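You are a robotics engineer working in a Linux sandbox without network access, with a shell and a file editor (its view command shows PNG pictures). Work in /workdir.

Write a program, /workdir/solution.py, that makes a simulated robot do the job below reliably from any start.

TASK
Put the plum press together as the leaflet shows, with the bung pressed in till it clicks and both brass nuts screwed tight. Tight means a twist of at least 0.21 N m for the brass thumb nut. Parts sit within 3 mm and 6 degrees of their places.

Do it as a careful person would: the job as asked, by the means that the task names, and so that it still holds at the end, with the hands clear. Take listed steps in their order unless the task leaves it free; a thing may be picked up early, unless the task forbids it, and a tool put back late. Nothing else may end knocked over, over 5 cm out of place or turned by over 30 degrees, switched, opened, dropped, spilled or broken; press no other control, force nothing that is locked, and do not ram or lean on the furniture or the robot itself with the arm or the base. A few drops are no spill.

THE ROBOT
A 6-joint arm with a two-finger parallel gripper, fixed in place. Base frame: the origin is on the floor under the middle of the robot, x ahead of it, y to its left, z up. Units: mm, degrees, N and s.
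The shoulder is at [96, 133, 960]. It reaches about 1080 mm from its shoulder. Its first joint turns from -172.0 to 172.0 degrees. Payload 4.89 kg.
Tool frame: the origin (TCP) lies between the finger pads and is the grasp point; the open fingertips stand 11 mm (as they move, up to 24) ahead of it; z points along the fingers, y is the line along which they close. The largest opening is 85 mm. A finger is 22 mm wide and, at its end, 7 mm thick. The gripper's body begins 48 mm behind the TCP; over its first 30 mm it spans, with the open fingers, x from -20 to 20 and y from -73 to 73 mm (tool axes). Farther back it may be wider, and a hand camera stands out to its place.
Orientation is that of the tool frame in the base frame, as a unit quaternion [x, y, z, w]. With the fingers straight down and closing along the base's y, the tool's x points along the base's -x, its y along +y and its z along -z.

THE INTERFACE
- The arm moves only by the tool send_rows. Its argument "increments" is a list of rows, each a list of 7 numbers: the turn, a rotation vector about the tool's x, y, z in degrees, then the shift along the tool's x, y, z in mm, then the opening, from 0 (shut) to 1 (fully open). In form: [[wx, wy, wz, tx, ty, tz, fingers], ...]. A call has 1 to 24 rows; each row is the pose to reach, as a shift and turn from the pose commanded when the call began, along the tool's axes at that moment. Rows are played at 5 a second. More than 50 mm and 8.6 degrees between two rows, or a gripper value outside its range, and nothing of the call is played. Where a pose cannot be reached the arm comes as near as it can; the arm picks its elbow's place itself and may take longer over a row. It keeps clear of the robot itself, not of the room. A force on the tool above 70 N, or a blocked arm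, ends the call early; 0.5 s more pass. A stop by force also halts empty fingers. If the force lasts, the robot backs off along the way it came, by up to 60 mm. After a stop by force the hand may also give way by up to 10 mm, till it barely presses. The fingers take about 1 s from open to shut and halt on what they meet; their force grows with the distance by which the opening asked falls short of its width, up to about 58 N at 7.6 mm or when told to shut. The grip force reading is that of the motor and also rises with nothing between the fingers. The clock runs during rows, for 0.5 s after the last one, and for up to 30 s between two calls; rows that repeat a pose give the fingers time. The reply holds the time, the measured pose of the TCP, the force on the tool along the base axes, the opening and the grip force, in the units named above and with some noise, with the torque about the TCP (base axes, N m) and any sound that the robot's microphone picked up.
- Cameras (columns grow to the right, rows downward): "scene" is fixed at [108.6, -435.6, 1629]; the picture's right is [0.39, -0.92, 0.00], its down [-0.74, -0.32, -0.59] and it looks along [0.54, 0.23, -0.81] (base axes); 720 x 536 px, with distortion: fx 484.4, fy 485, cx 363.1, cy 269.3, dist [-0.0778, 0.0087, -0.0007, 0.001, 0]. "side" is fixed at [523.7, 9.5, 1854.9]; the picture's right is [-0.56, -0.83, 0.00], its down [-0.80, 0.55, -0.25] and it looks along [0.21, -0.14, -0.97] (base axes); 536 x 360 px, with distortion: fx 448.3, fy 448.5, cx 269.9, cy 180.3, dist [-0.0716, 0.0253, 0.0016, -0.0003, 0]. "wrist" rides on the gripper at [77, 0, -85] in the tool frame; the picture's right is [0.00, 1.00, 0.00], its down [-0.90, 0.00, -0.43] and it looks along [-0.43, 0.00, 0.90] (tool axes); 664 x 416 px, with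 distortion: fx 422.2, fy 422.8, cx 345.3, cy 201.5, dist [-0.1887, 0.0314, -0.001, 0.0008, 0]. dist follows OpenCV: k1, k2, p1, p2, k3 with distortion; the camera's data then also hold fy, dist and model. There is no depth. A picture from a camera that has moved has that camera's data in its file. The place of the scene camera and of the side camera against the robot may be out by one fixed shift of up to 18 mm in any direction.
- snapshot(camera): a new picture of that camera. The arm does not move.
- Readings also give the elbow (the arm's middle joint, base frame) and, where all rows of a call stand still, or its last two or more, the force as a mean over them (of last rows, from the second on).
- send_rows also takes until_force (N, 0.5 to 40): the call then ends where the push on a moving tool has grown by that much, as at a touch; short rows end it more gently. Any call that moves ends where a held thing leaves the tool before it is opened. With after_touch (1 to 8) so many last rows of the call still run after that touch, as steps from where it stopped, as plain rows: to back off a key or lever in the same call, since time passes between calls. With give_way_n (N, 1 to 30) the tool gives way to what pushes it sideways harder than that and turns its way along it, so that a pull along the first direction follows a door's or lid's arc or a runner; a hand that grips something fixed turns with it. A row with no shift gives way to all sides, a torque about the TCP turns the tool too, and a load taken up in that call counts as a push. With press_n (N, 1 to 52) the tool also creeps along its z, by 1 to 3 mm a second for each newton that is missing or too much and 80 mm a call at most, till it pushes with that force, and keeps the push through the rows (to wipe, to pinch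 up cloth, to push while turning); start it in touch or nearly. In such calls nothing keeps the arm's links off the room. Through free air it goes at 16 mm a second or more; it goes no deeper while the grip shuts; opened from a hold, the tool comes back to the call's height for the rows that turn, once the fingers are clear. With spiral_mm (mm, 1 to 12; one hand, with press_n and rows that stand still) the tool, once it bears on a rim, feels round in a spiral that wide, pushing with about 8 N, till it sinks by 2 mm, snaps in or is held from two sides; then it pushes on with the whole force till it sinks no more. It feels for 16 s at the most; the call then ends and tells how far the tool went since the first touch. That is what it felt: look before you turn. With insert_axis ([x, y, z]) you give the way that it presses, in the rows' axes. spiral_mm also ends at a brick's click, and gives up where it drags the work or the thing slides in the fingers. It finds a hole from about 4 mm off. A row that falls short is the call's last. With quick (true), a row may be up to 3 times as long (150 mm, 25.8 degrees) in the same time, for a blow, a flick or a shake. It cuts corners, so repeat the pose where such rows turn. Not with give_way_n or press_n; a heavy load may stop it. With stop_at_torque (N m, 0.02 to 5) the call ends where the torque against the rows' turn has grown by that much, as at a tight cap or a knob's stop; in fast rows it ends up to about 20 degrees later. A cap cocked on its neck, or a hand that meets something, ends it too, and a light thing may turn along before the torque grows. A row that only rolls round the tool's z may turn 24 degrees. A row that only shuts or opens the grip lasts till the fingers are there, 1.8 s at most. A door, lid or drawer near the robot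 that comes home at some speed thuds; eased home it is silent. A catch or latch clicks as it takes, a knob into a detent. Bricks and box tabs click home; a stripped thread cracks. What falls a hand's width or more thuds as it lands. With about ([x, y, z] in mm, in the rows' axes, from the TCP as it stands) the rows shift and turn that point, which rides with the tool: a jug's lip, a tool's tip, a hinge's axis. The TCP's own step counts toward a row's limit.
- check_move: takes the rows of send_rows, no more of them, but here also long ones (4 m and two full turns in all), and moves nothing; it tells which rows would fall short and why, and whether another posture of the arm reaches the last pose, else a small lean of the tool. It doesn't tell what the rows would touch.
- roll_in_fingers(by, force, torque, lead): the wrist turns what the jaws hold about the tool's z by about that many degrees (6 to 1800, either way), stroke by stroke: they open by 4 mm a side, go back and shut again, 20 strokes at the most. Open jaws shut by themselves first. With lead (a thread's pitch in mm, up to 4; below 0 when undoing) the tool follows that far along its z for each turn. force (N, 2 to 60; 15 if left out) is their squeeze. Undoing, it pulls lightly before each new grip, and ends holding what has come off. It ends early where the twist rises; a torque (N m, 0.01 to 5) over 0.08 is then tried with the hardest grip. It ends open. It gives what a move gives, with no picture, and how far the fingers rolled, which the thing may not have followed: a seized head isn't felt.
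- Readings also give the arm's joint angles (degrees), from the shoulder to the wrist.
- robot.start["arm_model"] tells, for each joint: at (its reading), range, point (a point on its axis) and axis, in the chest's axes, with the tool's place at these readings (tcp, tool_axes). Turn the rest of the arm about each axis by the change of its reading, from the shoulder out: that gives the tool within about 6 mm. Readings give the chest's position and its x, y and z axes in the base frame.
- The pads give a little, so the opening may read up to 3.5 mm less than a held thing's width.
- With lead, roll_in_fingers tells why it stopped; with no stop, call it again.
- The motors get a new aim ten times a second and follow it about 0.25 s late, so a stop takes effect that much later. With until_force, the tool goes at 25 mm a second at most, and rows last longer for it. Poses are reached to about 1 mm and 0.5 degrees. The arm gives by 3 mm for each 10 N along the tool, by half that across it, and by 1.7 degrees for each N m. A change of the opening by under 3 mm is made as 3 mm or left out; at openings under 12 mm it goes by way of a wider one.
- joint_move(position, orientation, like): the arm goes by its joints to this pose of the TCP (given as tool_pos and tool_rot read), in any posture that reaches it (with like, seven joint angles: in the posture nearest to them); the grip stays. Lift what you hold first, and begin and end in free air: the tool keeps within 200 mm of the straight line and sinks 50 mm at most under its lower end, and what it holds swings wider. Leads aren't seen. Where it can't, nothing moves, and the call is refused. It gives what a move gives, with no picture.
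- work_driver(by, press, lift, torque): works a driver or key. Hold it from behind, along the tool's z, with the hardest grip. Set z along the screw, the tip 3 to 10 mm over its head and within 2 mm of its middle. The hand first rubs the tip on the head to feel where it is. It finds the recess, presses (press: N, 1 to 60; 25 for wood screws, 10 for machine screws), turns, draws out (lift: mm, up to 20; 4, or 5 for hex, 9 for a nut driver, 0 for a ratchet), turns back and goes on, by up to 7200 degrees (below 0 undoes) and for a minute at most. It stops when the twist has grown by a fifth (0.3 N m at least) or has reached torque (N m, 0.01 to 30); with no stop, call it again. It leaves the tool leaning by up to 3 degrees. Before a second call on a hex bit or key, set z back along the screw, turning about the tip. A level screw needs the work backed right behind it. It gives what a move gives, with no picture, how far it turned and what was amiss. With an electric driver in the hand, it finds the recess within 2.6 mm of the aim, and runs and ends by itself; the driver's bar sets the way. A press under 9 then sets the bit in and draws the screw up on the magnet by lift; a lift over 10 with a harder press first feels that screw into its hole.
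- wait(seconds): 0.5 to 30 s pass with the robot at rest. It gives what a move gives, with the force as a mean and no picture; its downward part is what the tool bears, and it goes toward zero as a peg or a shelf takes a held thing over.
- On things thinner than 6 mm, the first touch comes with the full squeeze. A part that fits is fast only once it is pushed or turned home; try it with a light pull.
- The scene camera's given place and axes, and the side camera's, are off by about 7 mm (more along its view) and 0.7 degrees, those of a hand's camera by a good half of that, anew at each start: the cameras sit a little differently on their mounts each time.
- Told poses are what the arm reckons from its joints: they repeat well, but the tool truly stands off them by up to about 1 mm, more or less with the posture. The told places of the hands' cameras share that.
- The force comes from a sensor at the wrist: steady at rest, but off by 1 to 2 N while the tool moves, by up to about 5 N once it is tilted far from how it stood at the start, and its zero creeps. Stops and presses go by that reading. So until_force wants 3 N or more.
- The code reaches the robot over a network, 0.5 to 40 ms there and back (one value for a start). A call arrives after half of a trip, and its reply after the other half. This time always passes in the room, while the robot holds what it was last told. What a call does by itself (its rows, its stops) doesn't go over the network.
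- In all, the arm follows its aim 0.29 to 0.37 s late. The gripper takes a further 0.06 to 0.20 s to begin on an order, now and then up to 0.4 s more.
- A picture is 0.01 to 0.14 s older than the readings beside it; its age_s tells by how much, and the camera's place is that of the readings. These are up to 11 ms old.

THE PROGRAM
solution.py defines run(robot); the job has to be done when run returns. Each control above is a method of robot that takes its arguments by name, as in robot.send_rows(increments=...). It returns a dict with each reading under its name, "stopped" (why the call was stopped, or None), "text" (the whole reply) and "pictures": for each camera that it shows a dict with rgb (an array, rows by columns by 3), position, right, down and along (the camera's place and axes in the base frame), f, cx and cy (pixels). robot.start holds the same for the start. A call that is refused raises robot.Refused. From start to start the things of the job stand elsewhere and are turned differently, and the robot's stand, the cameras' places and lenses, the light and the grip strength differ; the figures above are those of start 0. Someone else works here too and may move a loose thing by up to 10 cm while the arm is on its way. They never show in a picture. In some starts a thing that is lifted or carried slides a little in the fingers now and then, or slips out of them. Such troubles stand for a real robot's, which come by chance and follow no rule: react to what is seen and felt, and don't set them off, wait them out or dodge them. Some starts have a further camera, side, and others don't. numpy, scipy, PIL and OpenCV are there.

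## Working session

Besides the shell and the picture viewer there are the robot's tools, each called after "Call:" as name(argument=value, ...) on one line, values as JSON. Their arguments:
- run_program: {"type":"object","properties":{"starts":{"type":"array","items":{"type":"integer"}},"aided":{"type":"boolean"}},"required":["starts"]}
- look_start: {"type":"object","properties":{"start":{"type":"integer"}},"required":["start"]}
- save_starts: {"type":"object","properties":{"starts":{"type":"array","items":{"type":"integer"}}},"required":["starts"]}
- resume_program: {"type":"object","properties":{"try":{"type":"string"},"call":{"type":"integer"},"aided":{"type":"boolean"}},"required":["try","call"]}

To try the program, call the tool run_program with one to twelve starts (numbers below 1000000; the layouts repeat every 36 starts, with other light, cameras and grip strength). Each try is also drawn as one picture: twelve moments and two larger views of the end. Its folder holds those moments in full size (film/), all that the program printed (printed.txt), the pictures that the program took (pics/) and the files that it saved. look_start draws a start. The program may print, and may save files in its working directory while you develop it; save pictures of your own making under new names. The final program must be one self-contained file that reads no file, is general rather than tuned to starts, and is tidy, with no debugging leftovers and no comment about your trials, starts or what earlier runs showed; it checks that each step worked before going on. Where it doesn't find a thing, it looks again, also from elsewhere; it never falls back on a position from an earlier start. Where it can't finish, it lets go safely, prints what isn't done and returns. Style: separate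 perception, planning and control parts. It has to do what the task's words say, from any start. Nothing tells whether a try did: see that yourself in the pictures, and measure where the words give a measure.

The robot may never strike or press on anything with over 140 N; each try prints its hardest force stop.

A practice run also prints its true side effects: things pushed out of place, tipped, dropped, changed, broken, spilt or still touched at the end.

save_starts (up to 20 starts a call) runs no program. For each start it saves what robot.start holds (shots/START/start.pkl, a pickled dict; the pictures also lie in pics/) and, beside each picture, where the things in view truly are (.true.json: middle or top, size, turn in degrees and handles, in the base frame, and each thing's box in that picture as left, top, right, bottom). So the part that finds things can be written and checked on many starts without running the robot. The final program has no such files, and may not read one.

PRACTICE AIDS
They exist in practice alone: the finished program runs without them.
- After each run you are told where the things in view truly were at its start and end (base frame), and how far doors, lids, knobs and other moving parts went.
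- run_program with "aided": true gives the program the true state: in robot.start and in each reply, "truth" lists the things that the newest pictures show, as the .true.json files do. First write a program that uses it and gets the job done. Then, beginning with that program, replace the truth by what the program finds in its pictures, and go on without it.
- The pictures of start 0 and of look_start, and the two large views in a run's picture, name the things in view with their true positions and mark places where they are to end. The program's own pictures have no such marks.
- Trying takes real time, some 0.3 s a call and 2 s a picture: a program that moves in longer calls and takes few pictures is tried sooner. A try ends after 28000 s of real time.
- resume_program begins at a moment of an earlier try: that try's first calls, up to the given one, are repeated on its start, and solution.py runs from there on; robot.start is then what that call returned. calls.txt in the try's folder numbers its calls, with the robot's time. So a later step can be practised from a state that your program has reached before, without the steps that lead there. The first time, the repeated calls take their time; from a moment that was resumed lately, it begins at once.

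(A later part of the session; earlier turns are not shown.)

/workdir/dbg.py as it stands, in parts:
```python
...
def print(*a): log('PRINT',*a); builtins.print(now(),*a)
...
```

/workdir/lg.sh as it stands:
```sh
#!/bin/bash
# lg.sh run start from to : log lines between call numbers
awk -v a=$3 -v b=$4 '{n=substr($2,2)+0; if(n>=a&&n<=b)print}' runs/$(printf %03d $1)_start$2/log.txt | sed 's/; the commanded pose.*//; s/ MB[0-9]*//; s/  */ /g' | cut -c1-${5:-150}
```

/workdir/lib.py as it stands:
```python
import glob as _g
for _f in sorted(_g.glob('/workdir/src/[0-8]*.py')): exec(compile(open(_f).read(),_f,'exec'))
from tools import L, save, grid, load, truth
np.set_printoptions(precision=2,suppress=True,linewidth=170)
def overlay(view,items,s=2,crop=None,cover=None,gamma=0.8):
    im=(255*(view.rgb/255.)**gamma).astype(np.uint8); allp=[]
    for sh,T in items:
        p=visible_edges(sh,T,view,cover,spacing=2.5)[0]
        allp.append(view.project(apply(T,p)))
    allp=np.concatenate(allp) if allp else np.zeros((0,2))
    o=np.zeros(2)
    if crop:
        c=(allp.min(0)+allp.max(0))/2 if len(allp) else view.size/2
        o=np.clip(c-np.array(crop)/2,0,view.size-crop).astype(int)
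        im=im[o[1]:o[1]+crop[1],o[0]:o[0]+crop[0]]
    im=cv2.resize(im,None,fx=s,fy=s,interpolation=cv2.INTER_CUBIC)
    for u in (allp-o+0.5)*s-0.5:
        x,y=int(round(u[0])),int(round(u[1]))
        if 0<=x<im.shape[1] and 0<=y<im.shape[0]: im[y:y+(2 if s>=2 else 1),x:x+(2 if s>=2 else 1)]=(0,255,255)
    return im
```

Call:
run_program(starts=[3,7,8,10,11,19,23,24])

```text
start 3: the program ran to its end; ended at 1005 s after 524 calls; force stops 0; side effects: none; picture: runs/018_start3/film.png
truly, at the start (base frame, mm): plum press pan middle [710.0, -290.0, 823.0], turned -151.0 degrees; press stave middle [785.0, 7.0, 786.0], turned -135.0 degrees; press stave middle [746.0, -32.0, 786.0], turned -135.0 degrees; press stave middle [820.0, -28.0, 786.0], turned -135.0 degrees; press stave middle [781.0, -67.0, 786.0], turned -135.0 degrees; press stave middle [856.0, -64.0, 786.0], turned -135.0 degrees; press stave middle [817.0, -103.0, 786.0], turned -135.0 degrees; press stave middle [891.0, -99.0, 786.0], turned -135.0 degrees; press stave middle [852.0, -138.0, 786.0], turned -135.0 degrees; press stave middle [926.0, -134.0, 786.0], turned -135.0 degrees; press stave middle [887.0, -173.0, 786.0], turned -135.0 degrees; press hoop middle [1022.0, 7.0, 764.0], turned -100.0 degrees; press piston middle [885.0, 147.0, 797.0], turned -150.0 degrees; press yoke middle [509.0, -467.0, 812.0], turned -135.0 degrees; press handle middle [472.0, -424.0, 764.0], turned -119.0 degrees; brass thumb nut middle [526.0, -225.0, 748.0], turned -107.0 degrees
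truly, at the end (base frame, mm): plum press pan middle [709.0, -290.0, 823.0], turned -151.0 degrees; press stave middle [672.0, -315.0, 800.0], turned 101.0 degrees; press stave middle [761.0, -325.0, 800.0], turned 65.0 degrees; press stave middle [741.0, -347.0, 800.0], turned -150.0 degrees; press stave middle [676.0, -286.0, 800.0], turned 66.0 degrees; press stave middle [696.0, -264.0, 800.0], turned -150.0 degrees; press stave middle [764.0, -297.0, 800.0], turned 102.0 degrees; press stave middle [686.0, -340.0, 800.0], turned 138.0 degrees; press stave middle [750.0, -271.0, 800.0], turned 137.0 degrees; press stave middle [724.0, -259.0, 800.0], turned 174.0 degrees; press stave middle [712.0, -353.0, 800.0], turned 174.0 degrees; press hoop middle [719.0, -306.0, 837.0], turned -59.0 degrees; press piston middle [719.0, -306.0, 799.0], turned 160.0 degrees; press yoke middle [719.0, -306.0, 903.0], turned -151.0 degrees; press handle middle [718.0, -306.0, 947.0], turned 29.0 degrees; brass thumb nut middle [797.0, -262.0, 899.0], turned -109.0 degrees
 452.1 #236 Setback: the arm was stopped: stopped in row 8: the held thing left the tool; the commanded pose is now the measured one.
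 638.7 #327 Setback: the arm was stopped: stopped in row 4: the held thing left the tool; the commanded pose is now the measured one.
END 1005.3 #524 CPU 192 MB313 fitted 17

start 7: the program ran to its end; ended at 988 s after 535 calls; force stops 0; side effects: none; picture: runs/018_start7/film.png
truly, at the start (base frame, mm): plum press pan middle [801.0, -286.0, 823.0], turned -41.0 degrees; press stave middle [846.0, 21.0, 786.0], turned -134.0 degrees; press stave middle [808.0, -18.0, 786.0], turned -134.0 degrees; press stave middle [882.0, -14.0, 786.0], turned -134.0 degrees; press stave middle [844.0, -53.0, 786.0], turned -134.0 degrees; press stave middle [918.0, -49.0, 786.0], turned -134.0 degrees; press stave middle [879.0, -88.0, 786.0], turned -134.0 degrees; press stave middle [954.0, -84.0, 786.0], turned -134.0 degrees; press stave middle [915.0, -123.0, 786.0], turned -134.0 degrees; press stave middle [989.0, -119.0, 786.0], turned -134.0 degrees; press stave middle [951.0, -158.0, 786.0], turned -134.0 degrees; press hoop middle [1111.0, -44.0, 760.0], turned -48.0 degrees; press piston middle [929.0, 119.0, 797.0], turned -76.0 degrees; press yoke middle [580.0, -466.0, 812.0], turned -135.0 degrees; press handle middle [527.0, -413.0, 764.0], turned -135.0 degrees; brass thumb nut middle [570.0, -219.0, 748.0], turned -50.0 degrees
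truly, at the end (base frame, mm): plum press pan middle [801.0, -285.0, 823.0], turned -40.0 degrees; press stave middle [838.0, -312.0, 800.0], turned -148.0 degrees; press stave middle [856.0, -289.0, 800.0], turned 68.0 degrees; press stave middle [788.0, -232.0, 800.0], turned -148.0 degrees; press stave middle [770.0, -254.0, 800.0], turned 68.0 degrees; press stave middle [767.0, -283.0, 800.0], turned 104.0 degrees; press stave middle [858.0, -260.0, 800.0], turned 104.0 degrees; press stave middle [810.0, -318.0, 800.0], turned 176.0 degrees; press stave middle [816.0, -225.0, 800.0], turned 177.0 degrees; press stave middle [783.0, -307.0, 800.0], turned 140.0 degrees; press stave middle [843.0, -236.0, 800.0], turned 140.0 degrees; press hoop middle [814.0, -271.0, 837.0], turned -34.0 degrees; press piston middle [814.0, -271.0, 799.0], turned -86.0 degrees; press yoke middle [813.0, -272.0, 903.0], turned -40.0 degrees; press handle middle [814.0, -272.0, 947.0], turned -40.0 degrees; brass thumb nut middle [882.0, -330.0, 899.0], turned -66.0 degrees
 667.5 #370 Setback: the nut has slid in the fingers, or the pan has moved.
END  987.8 #535 CPU 113 MB312 fitted 17

start 8: the program ran to its end; ended at 637 s after 318 calls; force stops 0; side effects: none; picture: runs/018_start8/film.png
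truly, at the start (base frame, mm): plum press pan middle [666.0, -155.0, 823.0], turned -120.0 degrees; press stave middle [785.0, 78.0, 786.0], turned -135.0 degrees; press stave middle [746.0, 39.0, 786.0], turned -135.0 degrees; press stave middle [820.0, 42.0, 786.0], turned -135.0 degrees; press stave middle [781.0, 4.0, 786.0], turned -135.0 degrees; press stave middle [856.0, 7.0, 786.0], turned -135.0 degrees; press stave middle [817.0, -32.0, 786.0], turned -135.0 degrees; press stave middle [891.0, -28.0, 786.0], turned -135.0 degrees; press stave middle [852.0, -67.0, 786.0], turned -135.0 degrees; press stave middle [926.0, -64.0, 786.0], turned -135.0 degrees; press stave middle [887.0, -103.0, 786.0], turned -135.0 degrees; press hoop middle [1000.0, 52.0, 764.0], turned 104.0 degrees; press piston middle [940.0, 202.0, 791.0], turned 79.0 degrees; press yoke middle [509.0, -396.0, 812.0], turned -135.0 degrees; press handle middle [456.0, -343.0, 764.0], turned -135.0 degrees; brass thumb nut middle [453.0, -250.0, 764.0], turned -135.0 degrees
truly, at the end (base frame, mm): plum press pan middle [666.0, -155.0, 823.0], turned -120.0 degrees; press stave middle [766.0, 46.0, 787.0], turned -131.0 degrees; press stave middle [731.0, 4.0, 788.0], turned -130.0 degrees; press stave middle [805.0, 14.0, 787.0], turned -131.0 degrees; press stave middle [770.0, -28.0, 788.0], turned -130.0 degrees; press stave middle [842.0, -19.0, 789.0], turned -130.0 degrees; press stave middle [798.0, -116.0, 755.0], turned 162.0 degrees; press stave middle [672.0, -211.0, 800.0], turned 168.0 degrees; press stave middle [850.0, -86.0, 787.0], turned -129.0 degrees; press stave middle [662.0, -121.0, 800.0], turned -156.0 degrees; press stave middle [859.0, 119.0, 799.0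], turned 169.0 degrees; press hoop middle [985.0, 59.0, 764.0], turned 110.0 degrees; press piston middle [919.0, 203.0, 781.0], turned 33.0 degrees; press yoke middle [509.0, -396.0, 812.0], turned -135.0 degrees; press handle middle [456.0, -343.0, 764.0], turned -135.0 degrees; brass thumb nut middle [453.0, -250.0, 764.0], turned -135.0 degrees
 308.9 #144 Setback: the arm was stopped: stopped in row 4: the held thing left the tool; the commanded pose is now the measured one.
 370.8 #180 Setback: the stave does not go down to its place.
 379.3 #185 Setback: the stave does not go down to its place.
 387.7 #190 Setback: the stave does not go down to its place.
 396.3 #195 Setback: the stave does not go down to its place.
 404.9 #200 Setback: the stave does not go down to its place.
 413.4 #205 Setback: the stave does not go down to its place.
 421.9 #210 Setback: the stave does not go down to its place.
 430.5 #215 Setback: the stave does not go down to its place.
 439.1 #220 Setback: the stave does not go down to its place.
 447.8 #225 Setback: the stave does not go down to its place.
 483.0 #244 Setback: the arm fell short of its goal.
 518.4 #263 Setback: the arm fell short of its goal.
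 576.5 #288 Setback: the stave does not go down to its place.
 627.4 #313 Setback: the stave does not go down to its place.
 627.4 #313 Stopped: the stave could not be put in its place. Not done: stave, hoop, piston, yoke, nut, handle.
END  637.5 #318 CPU 120 MB314 fitted 3

start 10: the program ran to its end; ended at 1107 s after 618 calls; force stops 0; side effects: none; picture: runs/018_start10/film.png
truly, at the start (base frame, mm): plum press pan middle [645.0, -343.0, 823.0], turned -43.0 degrees; press stave middle [749.0, -108.0, 786.0], turned -138.0 degrees; press stave middle [708.0, -144.0, 786.0], turned -138.0 degrees; press stave middle [783.0, -145.0, 786.0], turned -138.0 degrees; press stave middle [741.0, -181.0, 786.0], turned -138.0 degrees; press stave middle [816.0, -182.0, 786.0], turned -138.0 degrees; press stave middle [774.0, -219.0, 786.0], turned -138.0 degrees; press stave middle [849.0, -220.0, 786.0], turned -138.0 degrees; press stave middle [808.0, -256.0, 786.0], turned -138.0 degrees; press stave middle [882.0, -257.0, 786.0], turned -138.0 degrees; press stave middle [841.0, -294.0, 786.0], turned -138.0 degrees; press hoop middle [935.0, -163.0, 764.0], turned -138.0 degrees; press piston middle [846.0, -62.0, 797.0], turned -138.0 degrees; press yoke middle [474.0, -573.0, 812.0], turned -135.0 degrees; press handle middle [551.0, -569.0, 748.0], turned -129.0 degrees; brass thumb nut middle [499.0, -372.0, 748.0], turned -106.0 degrees
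truly, at the end (base frame, mm): plum press pan middle [645.0, -343.0, 823.0], turned -42.0 degrees; press stave middle [680.0, -371.0, 800.0], turned -150.0 degrees; press stave middle [700.0, -349.0, 800.0], turned 66.0 degrees; press stave middle [634.0, -289.0, 800.0], turned -150.0 degrees; press stave middle [614.0, -311.0, 800.0], turned 65.0 degrees; press stave middle [652.0, -377.0, 800.0], turned 173.0 degrees; press stave middle [704.0, -321.0, 800.0], turned 102.0 degrees; press stave middle [662.0, -284.0, 800.0], turned 174.0 degrees; press stave middle [611.0, -339.0, 800.0], turned 102.0 degrees; press stave middle [626.0, -364.0, 800.0], turned 138.0 degrees; press stave middle [689.0, -295.0, 800.0], turned 138.0 degrees; press hoop middle [657.0, -331.0, 837.0], turned -151.0 degrees; press piston middle [658.0, -331.0, 799.0], turned -135.0 degrees; press yoke middle [658.0, -330.0, 903.0], turned -42.0 degrees; press handle middle [658.0, -330.0, 947.0], turned -42.0 degrees; brass thumb nut middle [590.0, -269.0, 899.0], turned 96.0 degrees
 631.4 #348 Setback: the yoke does not go down to its place.
 657.8 #372 Setback: the yoke does not go down to its place.
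 895.0 #506 Setback: the nut has slid in the fingers, or the pan has moved.
END 1106.6 #618 CPU 132 MB313 fitted 17

start 11: the program ran to its end; ended at 987 s after 509 calls; force stops 0; side effects: none; picture: runs/018_start11/film.png
truly, at the start (base frame, mm): plum press pan middle [723.0, -220.0, 823.0], turned 132.0 degrees; press stave middle [827.0, 34.0, 786.0], turned -139.0 degrees; press stave middle [785.0, -1.0, 786.0], turned -139.0 degrees; press stave middle [860.0, -3.0, 786.0], turned -139.0 degrees; press stave middle [818.0, -39.0, 786.0], turned -139.0 degrees; press stave middle [892.0, -41.0, 786.0], turned -139.0 degrees; press stave middle [851.0, -77.0, 786.0], turned -139.0 degrees; press stave middle [925.0, -79.0, 786.0], turned -139.0 degrees; press stave middle [883.0, -115.0, 786.0], turned -139.0 degrees; press stave middle [958.0, -117.0, 786.0], turned -139.0 degrees; press stave middle [916.0, -153.0, 786.0], turned -139.0 degrees; press hoop middle [1074.0, 6.0, 763.0], turned 176.0 degrees; press piston middle [944.0, 159.0, 797.0], turned -4.0 degrees; press yoke middle [544.0, -431.0, 812.0], turned -135.0 degrees; press handle middle [634.0, -417.0, 752.0], turned -137.0 degrees; brass thumb nut middle [414.0, -325.0, 764.0], turned -9.0 degrees
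truly, at the end (base frame, mm): plum press pan middle [723.0, -220.0, 823.0], turned 131.0 degrees; press stave middle [728.0, -275.0, 800.0], turned -157.0 degrees; press stave middle [749.0, -256.0, 800.0], turned -121.0 degrees; press stave middle [756.0, -228.0, 800.0], turned 96.0 degrees; press stave middle [668.0, -208.0, 800.0], turned 59.0 degrees; press stave middle [699.0, -278.0, 800.0], turned 167.0 degrees; press stave middle [691.0, -189.0, 800.0], turned -157.0 degrees; press stave middle [744.0, -201.0, 800.0], turned 131.0 degrees; press stave middle [662.0, -236.0, 800.0], turned 95.0 degrees; press stave middle [674.0, -263.0, 800.0], turned 131.0 degrees; press stave middle [719.0, -186.0, 800.0], turned 167.0 degrees; press hoop middle [709.0, -232.0, 837.0], turned 140.0 degrees; press piston middle [709.0, -232.0, 799.0], turned -24.0 degrees; press yoke middle [709.0, -232.0, 903.0], turned -49.0 degrees; press handle middle [709.0, -232.0, 947.0], turned 131.0 degrees; brass thumb nut middle [769.0, -299.0, 899.0], turned 1.0 degrees
 500.8 #264 Setback: the hoop has slid in the fingers, or the pan has moved.
 830.4 #446 Setback: the handle is not where it was.
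END  986.9 #509 CPU 186 MB313 fitted 17

start 19: the program ran to its end; ended at 1022 s after 539 calls; force stops 0; side effects: none; picture: runs/018_start19/film.png
truly, at the start (base frame, mm): plum press pan middle [631.0, -182.0, 823.0], turned -149.0 degrees; press stave middle [750.0, 42.0, 786.0], turned -135.0 degrees; press stave middle [711.0, 4.0, 786.0], turned -135.0 degrees; press stave middle [785.0, 7.0, 786.0], turned -135.0 degrees; press stave middle [746.0, -32.0, 786.0], turned -135.0 degrees; press stave middle [820.0, -28.0, 786.0], turned -135.0 degrees; press stave middle [781.0, -67.0, 786.0], turned -135.0 degrees; press stave middle [856.0, -64.0, 786.0], turned -135.0 degrees; press stave middle [817.0, -103.0, 786.0], turned -135.0 degrees; press stave middle [891.0, -99.0, 786.0], turned -135.0 degrees; press stave middle [852.0, -138.0, 786.0], turned -135.0 degrees; press hoop middle [969.0, -7.0, 764.0], turned -103.0 degrees; press piston middle [878.0, 117.0, 797.0], turned 2.0 degrees; press yoke middle [474.0, -431.0, 812.0], turned -135.0 degrees; press handle middle [551.0, -428.0, 748.0], turned -143.0 degrees; brass thumb nut middle [372.0, -251.0, 753.0], turned -137.0 degrees
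truly, at the end (base frame, mm): plum press pan middle [631.0, -182.0, 823.0], turned -149.0 degrees; press stave middle [594.0, -207.0, 800.0], turned 103.0 degrees; press stave middle [683.0, -215.0, 800.0], turned 67.0 degrees; press stave middle [664.0, -237.0, 800.0], turned -149.0 degrees; press stave middle [597.0, -179.0, 800.0], turned 68.0 degrees; press stave middle [616.0, -157.0, 800.0], turned -148.0 degrees; press stave middle [686.0, -187.0, 800.0], turned 104.0 degrees; press stave middle [609.0, -232.0, 800.0], turned 140.0 degrees; press stave middle [671.0, -162.0, 800.0], turned 139.0 degrees; press stave middle [644.0, -150.0, 800.0], turned 175.0 degrees; press stave middle [636.0, -244.0, 800.0], turned 175.0 degrees; press hoop middle [640.0, -197.0, 837.0], turned -72.0 degrees; press piston middle [640.0, -198.0, 799.0], turned -24.0 degrees; press yoke middle [640.0, -197.0, 903.0], turned -149.0 degrees; press handle middle [640.0, -197.0, 947.0], turned -150.0 degrees; brass thumb nut middle [563.0, -243.0, 899.0], turned -174.0 degrees
  67.4 #29 A view is left out: the arm fell short of its goal.
END 1021.6 #539 CPU 125 MB304 fitted 17

start 23: the program ran to its end; ended at 1122 s after 602 calls; force stops 0; side effects: none; picture: runs/018_start23/film.png
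truly, at the start (base frame, mm): plum press pan middle [639.0, -280.0, 823.0], turned -8.0 degrees; press stave middle [719.0, 12.0, 786.0], turned -135.0 degrees; press stave middle [680.0, -27.0, 786.0], turned -135.0 degrees; press stave middle [754.0, -24.0, 786.0], turned -135.0 degrees; press stave middle [715.0, -62.0, 786.0], turned -135.0 degrees; press stave middle [790.0, -59.0, 786.0], turned -135.0 degrees; press stave middle [751.0, -98.0, 786.0], turned -135.0 degrees; press stave middle [825.0, -94.0, 786.0], turned -135.0 degrees; press stave middle [786.0, -133.0, 786.0], turned -135.0 degrees; press stave middle [860.0, -130.0, 786.0], turned -135.0 degrees; press stave middle [822.0, -169.0, 786.0], turned -135.0 degrees; press hoop middle [939.0, -54.0, 764.0], turned 74.0 degrees; press piston middle [846.0, 80.0, 797.0], turned -75.0 degrees; press yoke middle [439.0, -467.0, 812.0], turned -135.0 degrees; press handle middle [485.0, -487.0, 748.0], turned -133.0 degrees; brass thumb nut middle [489.0, -158.0, 748.0], turned 55.0 degrees
truly, at the end (base frame, mm): plum press pan middle [617.0, -272.0, 823.0], turned -24.0 degrees; press stave middle [668.0, -260.0, 801.0], turned 84.0 degrees; press stave middle [589.0, -224.0, 800.0], turned 48.0 degrees; press stave middle [631.0, -299.0, 801.0], turned -168.0 degrees; press stave middle [657.0, -285.0, 801.0], turned 48.0 degrees; press stave middle [577.0, -250.0, 800.0], turned 84.0 degrees; press stave middle [613.0, -213.0, 801.0], turned -168.0 degrees; press stave middle [643.0, -215.0, 801.0], turned 156.0 degrees; press stave middle [605.0, -298.0, 800.0], turned 156.0 degrees; press stave middle [583.0, -279.0, 800.0], turned 120.0 degrees; press stave middle [662.0, -233.0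, 801.0], turned 120.0 degrees; press hoop middle [642.0, -252.0, 822.0], turned 60.0 degrees; press piston middle [624.0, -255.0, 799.0], turned -130.0 degrees; press yoke middle [623.0, -255.0, 903.0], turned 156.0 degrees; press handle middle [624.0, -255.0, 947.0], turned 156.0 degrees; brass thumb nut middle [542.0, -219.0, 899.0], turned 44.0 degrees
 554.0 #302 Setback: the yoke has slid in the fingers, or the pan has moved.
 581.4 #326 Setback: the yoke does not go down to its place.
 605.6 #349 Setback: the yoke does not go down to its place.
 892.6 #505 Setback: the arm was stopped: stopped in row 14: the held thing left the tool; the commanded pose is now the measured one.
1002.2 #549 Setback: the handle does not go down to its place.
1013.8 #558 Setback: the handle has slid in the fingers, or the pan has moved.
1029.7 #562 Setback: the handle has to be taken anew.
END 1122.1 #602 CPU 207 MB313 fitted 17

start 24: the program ran to its end; ended at 1402 s after 754 calls; force stops 0; side effects: none; picture: runs/018_start24/film.png
truly, at the start (base frame, mm): plum press pan middle [755.0, -175.0, 823.0], turned -123.0 degrees; press stave middle [822.0, 124.0, 786.0], turned -138.0 degrees; press stave middle [781.0, 87.0, 786.0], turned -138.0 degrees; press stave middle [855.0, 86.0, 786.0], turned -138.0 degrees; press stave middle [814.0, 50.0, 786.0], turned -138.0 degrees; press stave middle [889.0, 49.0, 786.0], turned -138.0 degrees; press stave middle [848.0, 12.0, 786.0], turned -138.0 degrees; press stave middle [922.0, 12.0, 786.0], turned -138.0 degrees; press stave middle [881.0, -25.0, 786.0], turned -138.0 degrees; press stave middle [955.0, -25.0, 786.0], turned -138.0 degrees; press stave middle [914.0, -62.0, 786.0], turned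 -138.0 degrees; press hoop middle [1062.0, 122.0, 764.0], turned 132.0 degrees; press piston middle [890.0, 181.0, 797.0], turned -139.0 degrees; press yoke middle [544.0, -361.0, 812.0], turned -135.0 degrees; press handle middle [563.0, -420.0, 748.0], turned 51.0 degrees; brass thumb nut middle [472.0, -164.0, 748.0], turned 49.0 degrees
truly, at the end (base frame, mm): plum press pan middle [754.0, -175.0, 823.0], turned -123.0 degrees; press stave middle [816.0, -182.0, 800.0], turned 93.0 degrees; press stave middle [809.0, -210.0, 800.0], turned -124.0 degrees; press stave middle [735.0, -213.0, 801.0], turned 129.0 degrees; press stave middle [731.0, -160.0, 801.0], turned -123.0 degrees; press stave middle [786.0, -227.0, 801.0], turned -159.0 degrees; press stave middle [725.0, -187.0, 801.0], turned 93.0 degrees; press stave middle [753.0, -141.0, 800.0], turned -159.0 degrees; press stave middle [806.0, -155.0, 800.0], turned 129.0 degrees; press stave middle [782.0, -138.0, 801.0], turned 165.0 degrees; press stave middle [758.0, -228.0, 801.0], turned 165.0 degrees; press hoop middle [774.0, -181.0, 838.0], turned 99.0 degrees; press piston middle [770.0, -184.0, 799.0], turned -159.0 degrees; press yoke middle [769.0, -184.0, 903.0], turned -123.0 degrees; press handle middle [769.0, -184.0, 947.0], turned -123.0 degrees; brass thumb nut middle [721.0, -260.0, 899.0], turned 36.0 degrees
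 178.8 #64 Setback: there is no way to move the bung.
 330.9 #159 Setback: the arm was stopped: stopped in row 14: the held thing left the tool; the commanded pose is now the measured one.
 555.3 #292 Setback: the arm fell short of its goal.
 587.1 #317 Setback: the stave does not go down to its place.
 623.0 #336 Setback: the arm fell short of its goal.
 655.9 #361 Setback: the stave does not go down to its place.
 705.6 #387 Setback: the stave does not go down to its place.
 714.1 #393 Setback: the stave has slid in the fingers, or the pan has moved.
 748.6 #418 Setback: the stave does not go down to its place.
 801.4 #445 Setback: the stave does not go down to its place.
1235.5 #685 Setback: the arm was stopped: stopped in row 15: the held thing left the tool; the commanded pose is now the measured one.
1319.3 #714 Setback: the arm was stopped: stopped in row 7: the held thing left the tool; the commanded pose is now the measured one.
END 1402.0 #754 CPU 209 MB313 fitted 17
```

```bash
cd /workdir; ./lg.sh 18 8 136 182 170; echo ....; ./lg.sh 18 8 225 270 170
```

```text
 297.8 #137 check stave v 137 0.63 n81 [-0.5 -0.1 0.5 0.1 -0.2 -0.3]
 297.8 #137 PLAN stave [ 888. -102. 786.] t0 seat 14 w8 lean 6/6 acc 0.0/0.0 0s
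 301.3 #139 check stave v 139 0.52 n92 [-0.3 -0.8 0. -0.1 -0.1 0.9]
 306.3 #142 grip w 8.1 F [0.9 0.1 1.2]
 307.7 #144 ! stopped in row 4: the held thing left the tool
 308.9 #144 PRINT Setback: the arm was stopped: stopped in row 4: the held thing left the tool
 317.7 #151 cand stave v 147,149,151 (0.27 n215 886.5 -102.4 756.8 y53 t4) (0.21 n176 922.4 -61.5 768.6 y-5 t100) (0.19 n217 873.3 -116.9 761.7 y52 t39) 5.6s
 317.7 #151 PLAN stave [891. -28. 787.] t0 seat 28 w8 lean 6/6 acc 0.0/0.0 0s
 332.4 #155 check stave v 155 0.54 n77 [ 0.1 0.8 -0. 0. 0. 0.5]
 337.4 #158 grip w 8.1 F [ 0. -0.8 1.1]
 342.3 #161 held stave v 161 0.60 n59 [ 0.9 -0. 0.8 -0.2 -1.3 -0. ] w8.1
 342.3 #161 pan v 161 0.45 n1282 [-0.2 -0.3] 0.0
 344.8 #164 held stave v 164 0.56 n59 [ 0.1 -0. -0. -0.1 -0.1 -0. ] w8.1
 344.8 #164 pan v 164 0.44 n1340 [-0.1 0.4] 0.1
 348.0 #166 touch [-0.3 -0.2 5.2] F [ 0.2 -0.6 1. ]
 350.5 #169 check stave v 169 0.65 n73 [-0.5 -0.4 0.4 -0. 0.1 -0.3]
 350.5 #169 PLAN stave [ 884. -100. 799.] t4 seat 12 w8 lean 7/6 acc 0.0/0.0 0s
 354.2 #171 check stave v 171 0.30 n105 [ 0.4 -0.6 0. -0. 0. -1.2]
 359.4 #174 grip w 8.4 F [ 1.5 -0.9 0.5]
 364.3 #177 held stave v 177 0.39 n87 [ 0.8 0.2 0.4 -0.6 2.3 0.6] w8.1
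 364.3 #177 pan v 177 0.46 n1097 [ 0.1 -0.2] -0.0
 369.4 #179 touch [ 0.3 -0.6 4.1] F [0.1 0.2 0.4]
 370.8 #180 PRINT Setback: the stave does not go down to its place.
 370.8 #180 PLAN stave [ 689. -117. 900.] t2 seat 12 w8 lean 6/8 acc 0.0/0.0 0s
 372.8 #182 held stave v 182 0.39 n87 [0. 0. 0.2 0. 0.4 0. ] w8.1
 372.8 #182 pan v 182 0.46 n1076 [ 0.2 -0.3] 0.0
....
 447.8 #225 PRINT Setback: the stave does not go down to its place.
 447.8 #225 PLAN stave [ 692. -118. 900.] t0 seat 12 w8 lean 9/9 acc 0.0/0.0 0s
 449.7 #227 held stave v 227 0.43 n90 [-0. 0. 0.2 0.1 0.1 0. ] w8.1
 449.7 #227 pan v 227 0.47 n1059 [-0. 0.1] 0.0
 454.5 #230 held stave v 230 0.40 n59 [ 0.2 0.2 -0. 0.6 0.1 0.4] w8.1
 454.5 #230 pan v 230 0.45 n1248 [-0.2 0.2] 0.0
 456.5 #232 touch [-0.3 -0.4 27.1] F [0.5 0. 1.5]
 459.0 #236 held stave v 236 0.38 n56 [ 0.1 0.1 -0.1 0.4 -0.1 0. ] w8.1
 459.0 #236 pan v 236 0.46 n1241 [0.1 0.1] -0.0
 461.0 #238 touch [-0.1 0.3 27.3] F [ 0.8 -0.2 0.3]
 461.0 #239 ! None ['the tool went since the first touch: [1.4, -2.4, -1.0]']
 478.2 #239 press 10 {'rows': 3, 'spiral_mm': 3} [ 690.2 -119.7 870.9] F [-2.8 2.3 7. ] w 8.1
 483.0 #244 PRINT Setback: the arm fell short of its goal.
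 483.0 #244 PLAN stave [ 692. -118. 824.] t0 seat 12 w8 lean 10/9 acc 0.0/0.0 0s
 485.0 #246 held stave v 246 0.42 n90 [-0.2 -0.1 0.2 -1. 0.2 0. ] w8.1
 485.0 #246 pan v 246 0.47 n1064 [ 0.2 -0.1] 0.0
 489.8 #249 held stave v 249 0.39 n58 [ 0.1 0.1 -0. 0.4 0. 0.1] w8.1
 489.8 #249 pan v 249 0.45 n1243 [-0.3 0.1] -0.0
 491.9 #251 touch [-0.5 -0.7 25.6] F [0.3 0.3 1.2]
 494.4 #255 held stave v 255 0.38 n54 [ 0.1 0. -0.1 0.2 -0.1 0. ] w8.1
 494.4 #255 pan v 255 0.45 n1242 [-0.3 -0.3] 0.0
 496.4 #257 touch [-0.3 -0.5 25.8] F [0.3 0. 0.5]
 496.4 #258 ! None ['the tool went since the first touch: [0.8, 1.5, -0.8]']
 513.6 #258 press 10 {'rows': 3, 'spiral_mm': 3} [ 689.6 -116.1 869.6] F [-3.6 -1. 8.9] w 8.1
 518.4 #263 PRINT Setback: the arm fell short of its goal.
 518.4 #263 PLAN stave [ 691. -119. 823.] t0 seat 12 w8 lean 9/9 acc 0.0/0.0 0s
 520.3 #265 held stave v 265 0.43 n88 [-0.3 -0.2 -0. 0.7 -0.4 -0.7] w8.1
 520.3 #265 pan v 265 0.47 n1052 [-0.1 0.2] 0.0
 525.2 #268 held stave v 268 0.35 n56 [ 0.1 0.2 -0. 0.4 -0.2 0.4] w8.1
 525.2 #268 pan v 268 0.45 n1242 [-0.1 0.4] -0.1
 527.2 #270 touch [-0. -0. 24.8] F [ 0.2 -0.1 -0.5]
```

View /workdir/runs/018_start8/film.png

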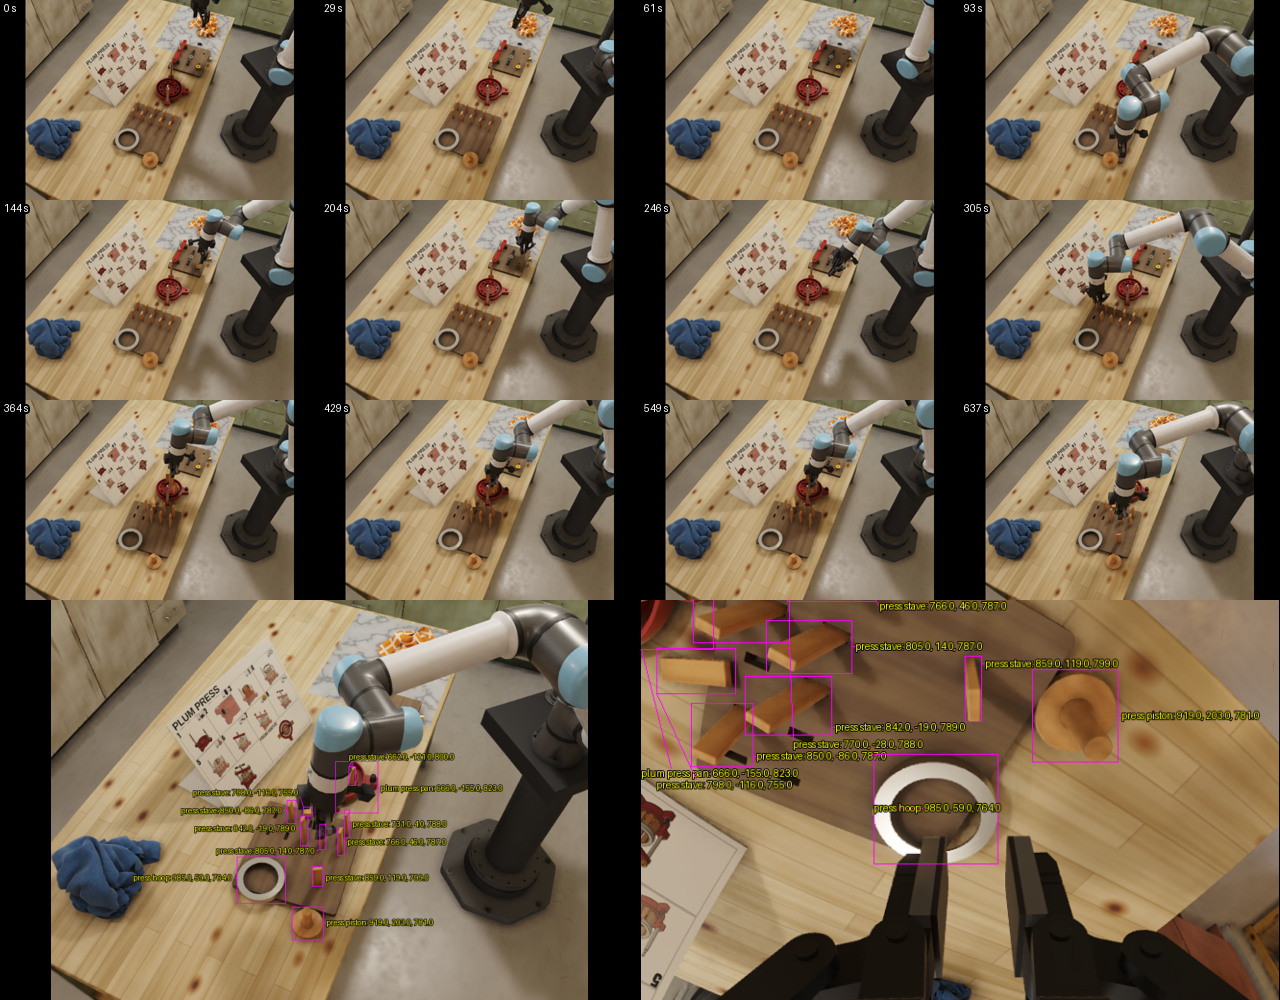

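```bash
cd /workdir; export OMP_NUM_THREADS=1; python rv.py 18 8 147 151 171 177 265 -o a -k stave,rack; python - <<'E'
import cv2,glob,numpy as np
fs=sorted(glob.glob('/workdir/runs/018_start8/film/*.png'))[7:]; print(fs)
ims=[cv2.imread(f) for f in fs]; print(ims[0].shape)
cv2.imwrite('/workdir/tmp/b.png',np.hstack([cv2.resize(i[200:480,270:480],None,fx=1.3,fy=1.3) for i in ims]))
E
```

```text
['/workdir/runs/018_start8/film/07_305s.png', '/workdir/runs/018_start8/film/08_364s.png', '/workdir/runs/018_start8/film/09_429s.png', '/workdir/runs/018_start8/film/10_549s.png', '/workdir/runs/018_start8/film/11_637s.png']
(400, 640, 3)
```

View /workdir/tmp/a.png

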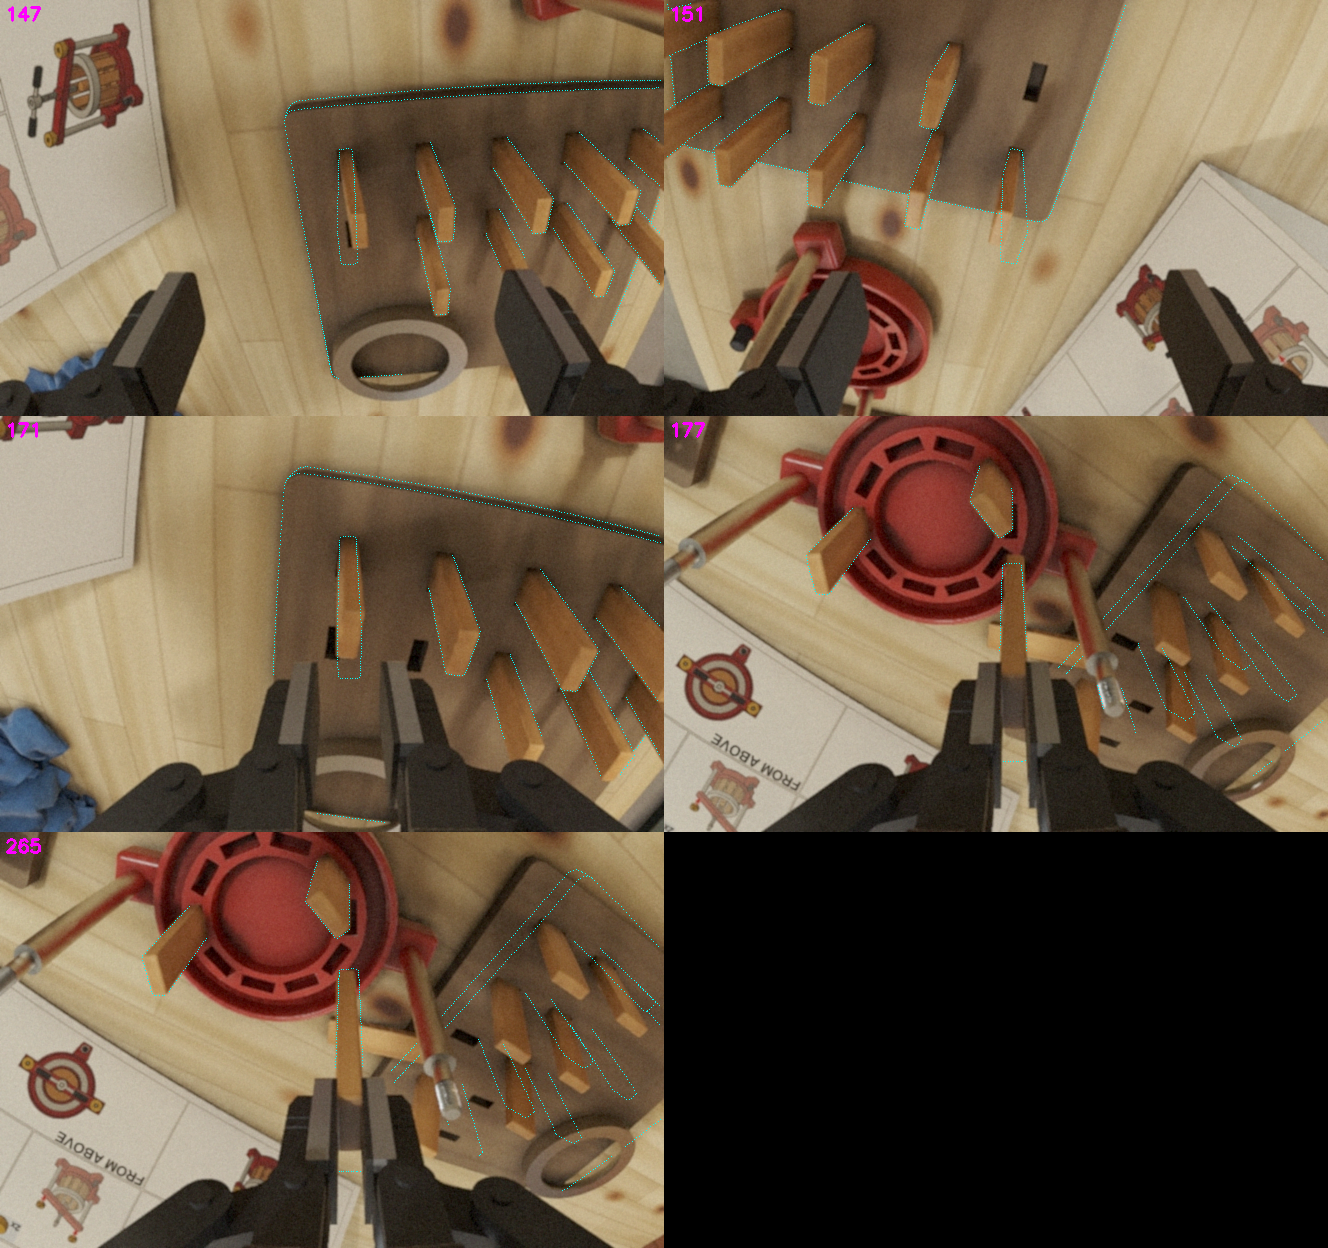

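View /workdir/tmp/b.png

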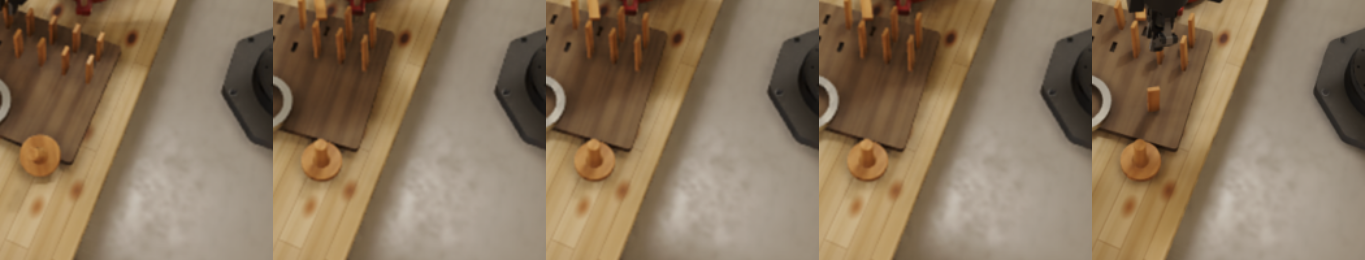

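```bash
cd /workdir; grep -n "PLAN hoop" runs/018_start23/log.txt | head -2; ./lg.sh 18 23 262 365 150
```

```text
129: 486.7 #258 PLAN hoop [940. -55. 766.] t0 seat 52 w17 lean 0/0 acc 0.0/0.0 1s MB313
 498.3 #264 grip w 17.0 F [-0.6 0.4 0.2]
 504.0 #267 held hoop v 267 0.70 n532 [ 0.2 0.4 -0.1 -0.2 0. -0.2] w16.6
 504.0 #267 pan v 267 0.49 n766 [ 0.1 -0.5] -0.1
 507.5 #270 held hoop v 270 0.72 n539 [ 0. -0. -0.1 0. -0. -0. ] w16.6
 507.5 #270 pan v 270 0.49 n821 [0. 0.1] -0.0
 514.3 #276 check hoop v 276 0.73 n590 [ 0.5 -0.5 -0.7 0. -0.2 -0.2]
 514.3 #276 PLAN piston [847. 79. 798.] t0 seat 14 w22 lean 0/0 acc 0.0/0.0 1s
 519.4 #279 check piston v 279 0.61 n256 [ 0.1 -0.1 -0.1 -0.1 -0.3 -0.1]
 524.6 #282 grip w 21.5 F [-0.2 0.6 0.5]
 529.9 #285 held piston v 285 0.65 n241 [-0.1 -0.2 0.4 0.3 -0.1 0.2] w21.5
 529.9 #285 pan v 285 0.62 n679 [ 0.6 -0.5] -0.4
 532.0 #288 held piston v 288 0.66 n245 [-0.1 -0.1 -0. -0.1 0.1 0.2] w21.5
 532.0 #288 pan v 288 0.63 n695 [ 0.1 -0.1] -0.2
 539.0 #290 touch [ 0.3 -0.5 2. ] F [-0.1 0.1 0.2]
 541.5 #293 check piston v 293 0.45 n197 [ 0.2 -0.3 -0.7 -0.1 -0.1 -0.1]
 541.5 #293 PLAN yoke [ 439. -467. 813.] t1 seat 1 w8 lean 1/0 acc 0.0/0.0 0s
 545.7 #296 check yoke v 296 0.69 n587 [-0.1 -0.3 -0.1 0.2 0.3 0.1]
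 550.5 #299 grip w 8.1 F [-0.6 0.9 0.3]
 554.0 #302 held yoke v 302 0.66 n607 [ 0.5 -0.2 6.6 0. 1.6 0.1] w8.1
 554.0 #302 pan v 302 0.56 n800 [-0.3 0. ] 0.0
 554.0 #302 PRINT Setback: the yoke has slid in the fingers, or the pan has moved.
 554.0 #302 PLAN yoke [ 642. -260. 967.] t2 seat 1 w8 lean 0/2 acc 0.0/0.0 0s
 555.4 #304 held yoke v 304 0.67 n606 [-0.2 -0.1 0.5 -0.1 0. -0. ] w8.1
 555.4 #304 pan v 304 0.55 n823 [ 0.1 -0. ] 0.0
 558.8 #307 held yoke v 307 0.66 n608 [-0.1 -0.1 0.1 -0.1 0. -0. ] w8.1
 558.8 #307 pan v 307 0.54 n803 [0. 0.2] -0.0
 562.3 #309 touch [ 0.1 -0.5 15.6] F [-0.3 0.5 -1.6]
 563.6 #310 touch [ 0.1 -0.5 18.6] F [-0.3 0.9 -1.9]
 566.5 #314 held yoke v 314 0.66 n608 [ 0.1 -0.1 -0.1 0. 0. -0. ] w8.1
 566.5 #314 pan v 314 0.54 n806 [0.2 0.3] 0.0
 570.1 #316 touch [ 0.1 -0.2 15.5] F [-0.4 1. -2.2]
 571.4 #317 touch [ 0. -0.2 18.4] F [-0.6 0.6 -2.5]
 574.3 #321 held yoke v 321 0.66 n609 [ 0. -0.1 -0. -0.4 0.2 -0.1] w8.1
 574.3 #321 pan v 321 0.54 n805 [-0.1 0. ] 0.0
 577.9 #323 touch [ 0.1 -0.3 15.7] F [-0.8 0.9 -2.5]
 579.1 #324 touch [-0. -0.3 18.7] F [-0.9 0.7 -2.6]
 581.4 #326 PRINT Setback: the yoke does not go down to its place.
 581.4 #326 PLAN yoke [ 642. -263. 941.] t0 seat 1 w8 lean 2/2 acc 0.0/0.0 0s
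 582.3 #328 held yoke v 328 0.66 n607 [ 0.1 0. -0.1 0. 0. 0. ] w8.1
 582.3 #328 pan v 328 0.54 n822 [ 0.2 -0.2] 0.0
 585.6 #331 held yoke v 331 0.66 n608 [-0.1 -0.1 -0. -0. 0.1 -0. ] w8.1
 585.6 #331 pan v 331 0.53 n797 [ 0.1 -0.1] -0.0
 588.4 #333 touch [-0. -0.1 31.2] F [-0.2 0.7 -2.6]
 590.9 #337 held yoke v 337 0.66 n609 [ 0. -0. 0. -0. -0. -0.] w8.1
 590.9 #337 pan v 337 0.54 n799 [-0.1 -0. ] -0.0
 594.4 #339 touch [ 0.1 0.1 16. ] F [-0.5 0.5 -3. ]
 595.7 #340 touch [-0.1 0.2 18.7] F [-0.2 0.8 -2.9]
 598.6 #344 held yoke v 344 0.66 n609 [-0. -0.1 -0.1 -0.3 0.1 -0.1] w8.1
 598.6 #344 pan v 344 0.54 n797 [-0.1 -0. ] -0.0
 602.1 #346 touch [-0.3 0. 15.6] F [ 0.1 0.4 -2.3]
 603.4 #347 touch [-0.3 0. 18.6] F [-0.2 0.5 -2.5]
 605.6 #349 PRINT Setback: the yoke does not go down to its place.
 605.6 #349 PLAN yoke [ 642. -263. 940.] t0 seat 1 w8 lean 2/2 acc 0.0/0.0 0s
 606.5 #351 held yoke v 351 0.67 n609 [-0. 0.1 0. 0. 0. 0. ] w8.1
 606.5 #351 pan v 351 0.54 n815 [ 0.3 -0.1] 0.0
 610.0 #354 held yoke v 354 0.66 n607 [ 0. -0. -0. -0. 0. 0.] w8.1
 610.0 #354 pan v 354 0.54 n801 [-0.2 0. ] -0.0
 613.5 #356 touch [-0.5 -0.3 15.6] F [ 0. 0.2 -2.2]
 614.7 #357 touch [-0.1 -0.4 18.7] F [-3. 0.5 -0.6]
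 617.6 #361 held yoke v 361 0.67 n609 [-0. 0.1 0. 0.4 0.2 -0. ] w8.1
 617.6 #361 pan v 361 0.54 n796 [ 0.1 -0.1] 0.0
 621.1 #363 touch [-0.4 -0.5 15.7] F [-0.9 0.8 -2.6]
 622.3 #364 touch [-0.5 -0.5 18.7] F [-1.2 0.7 -2.7]
```

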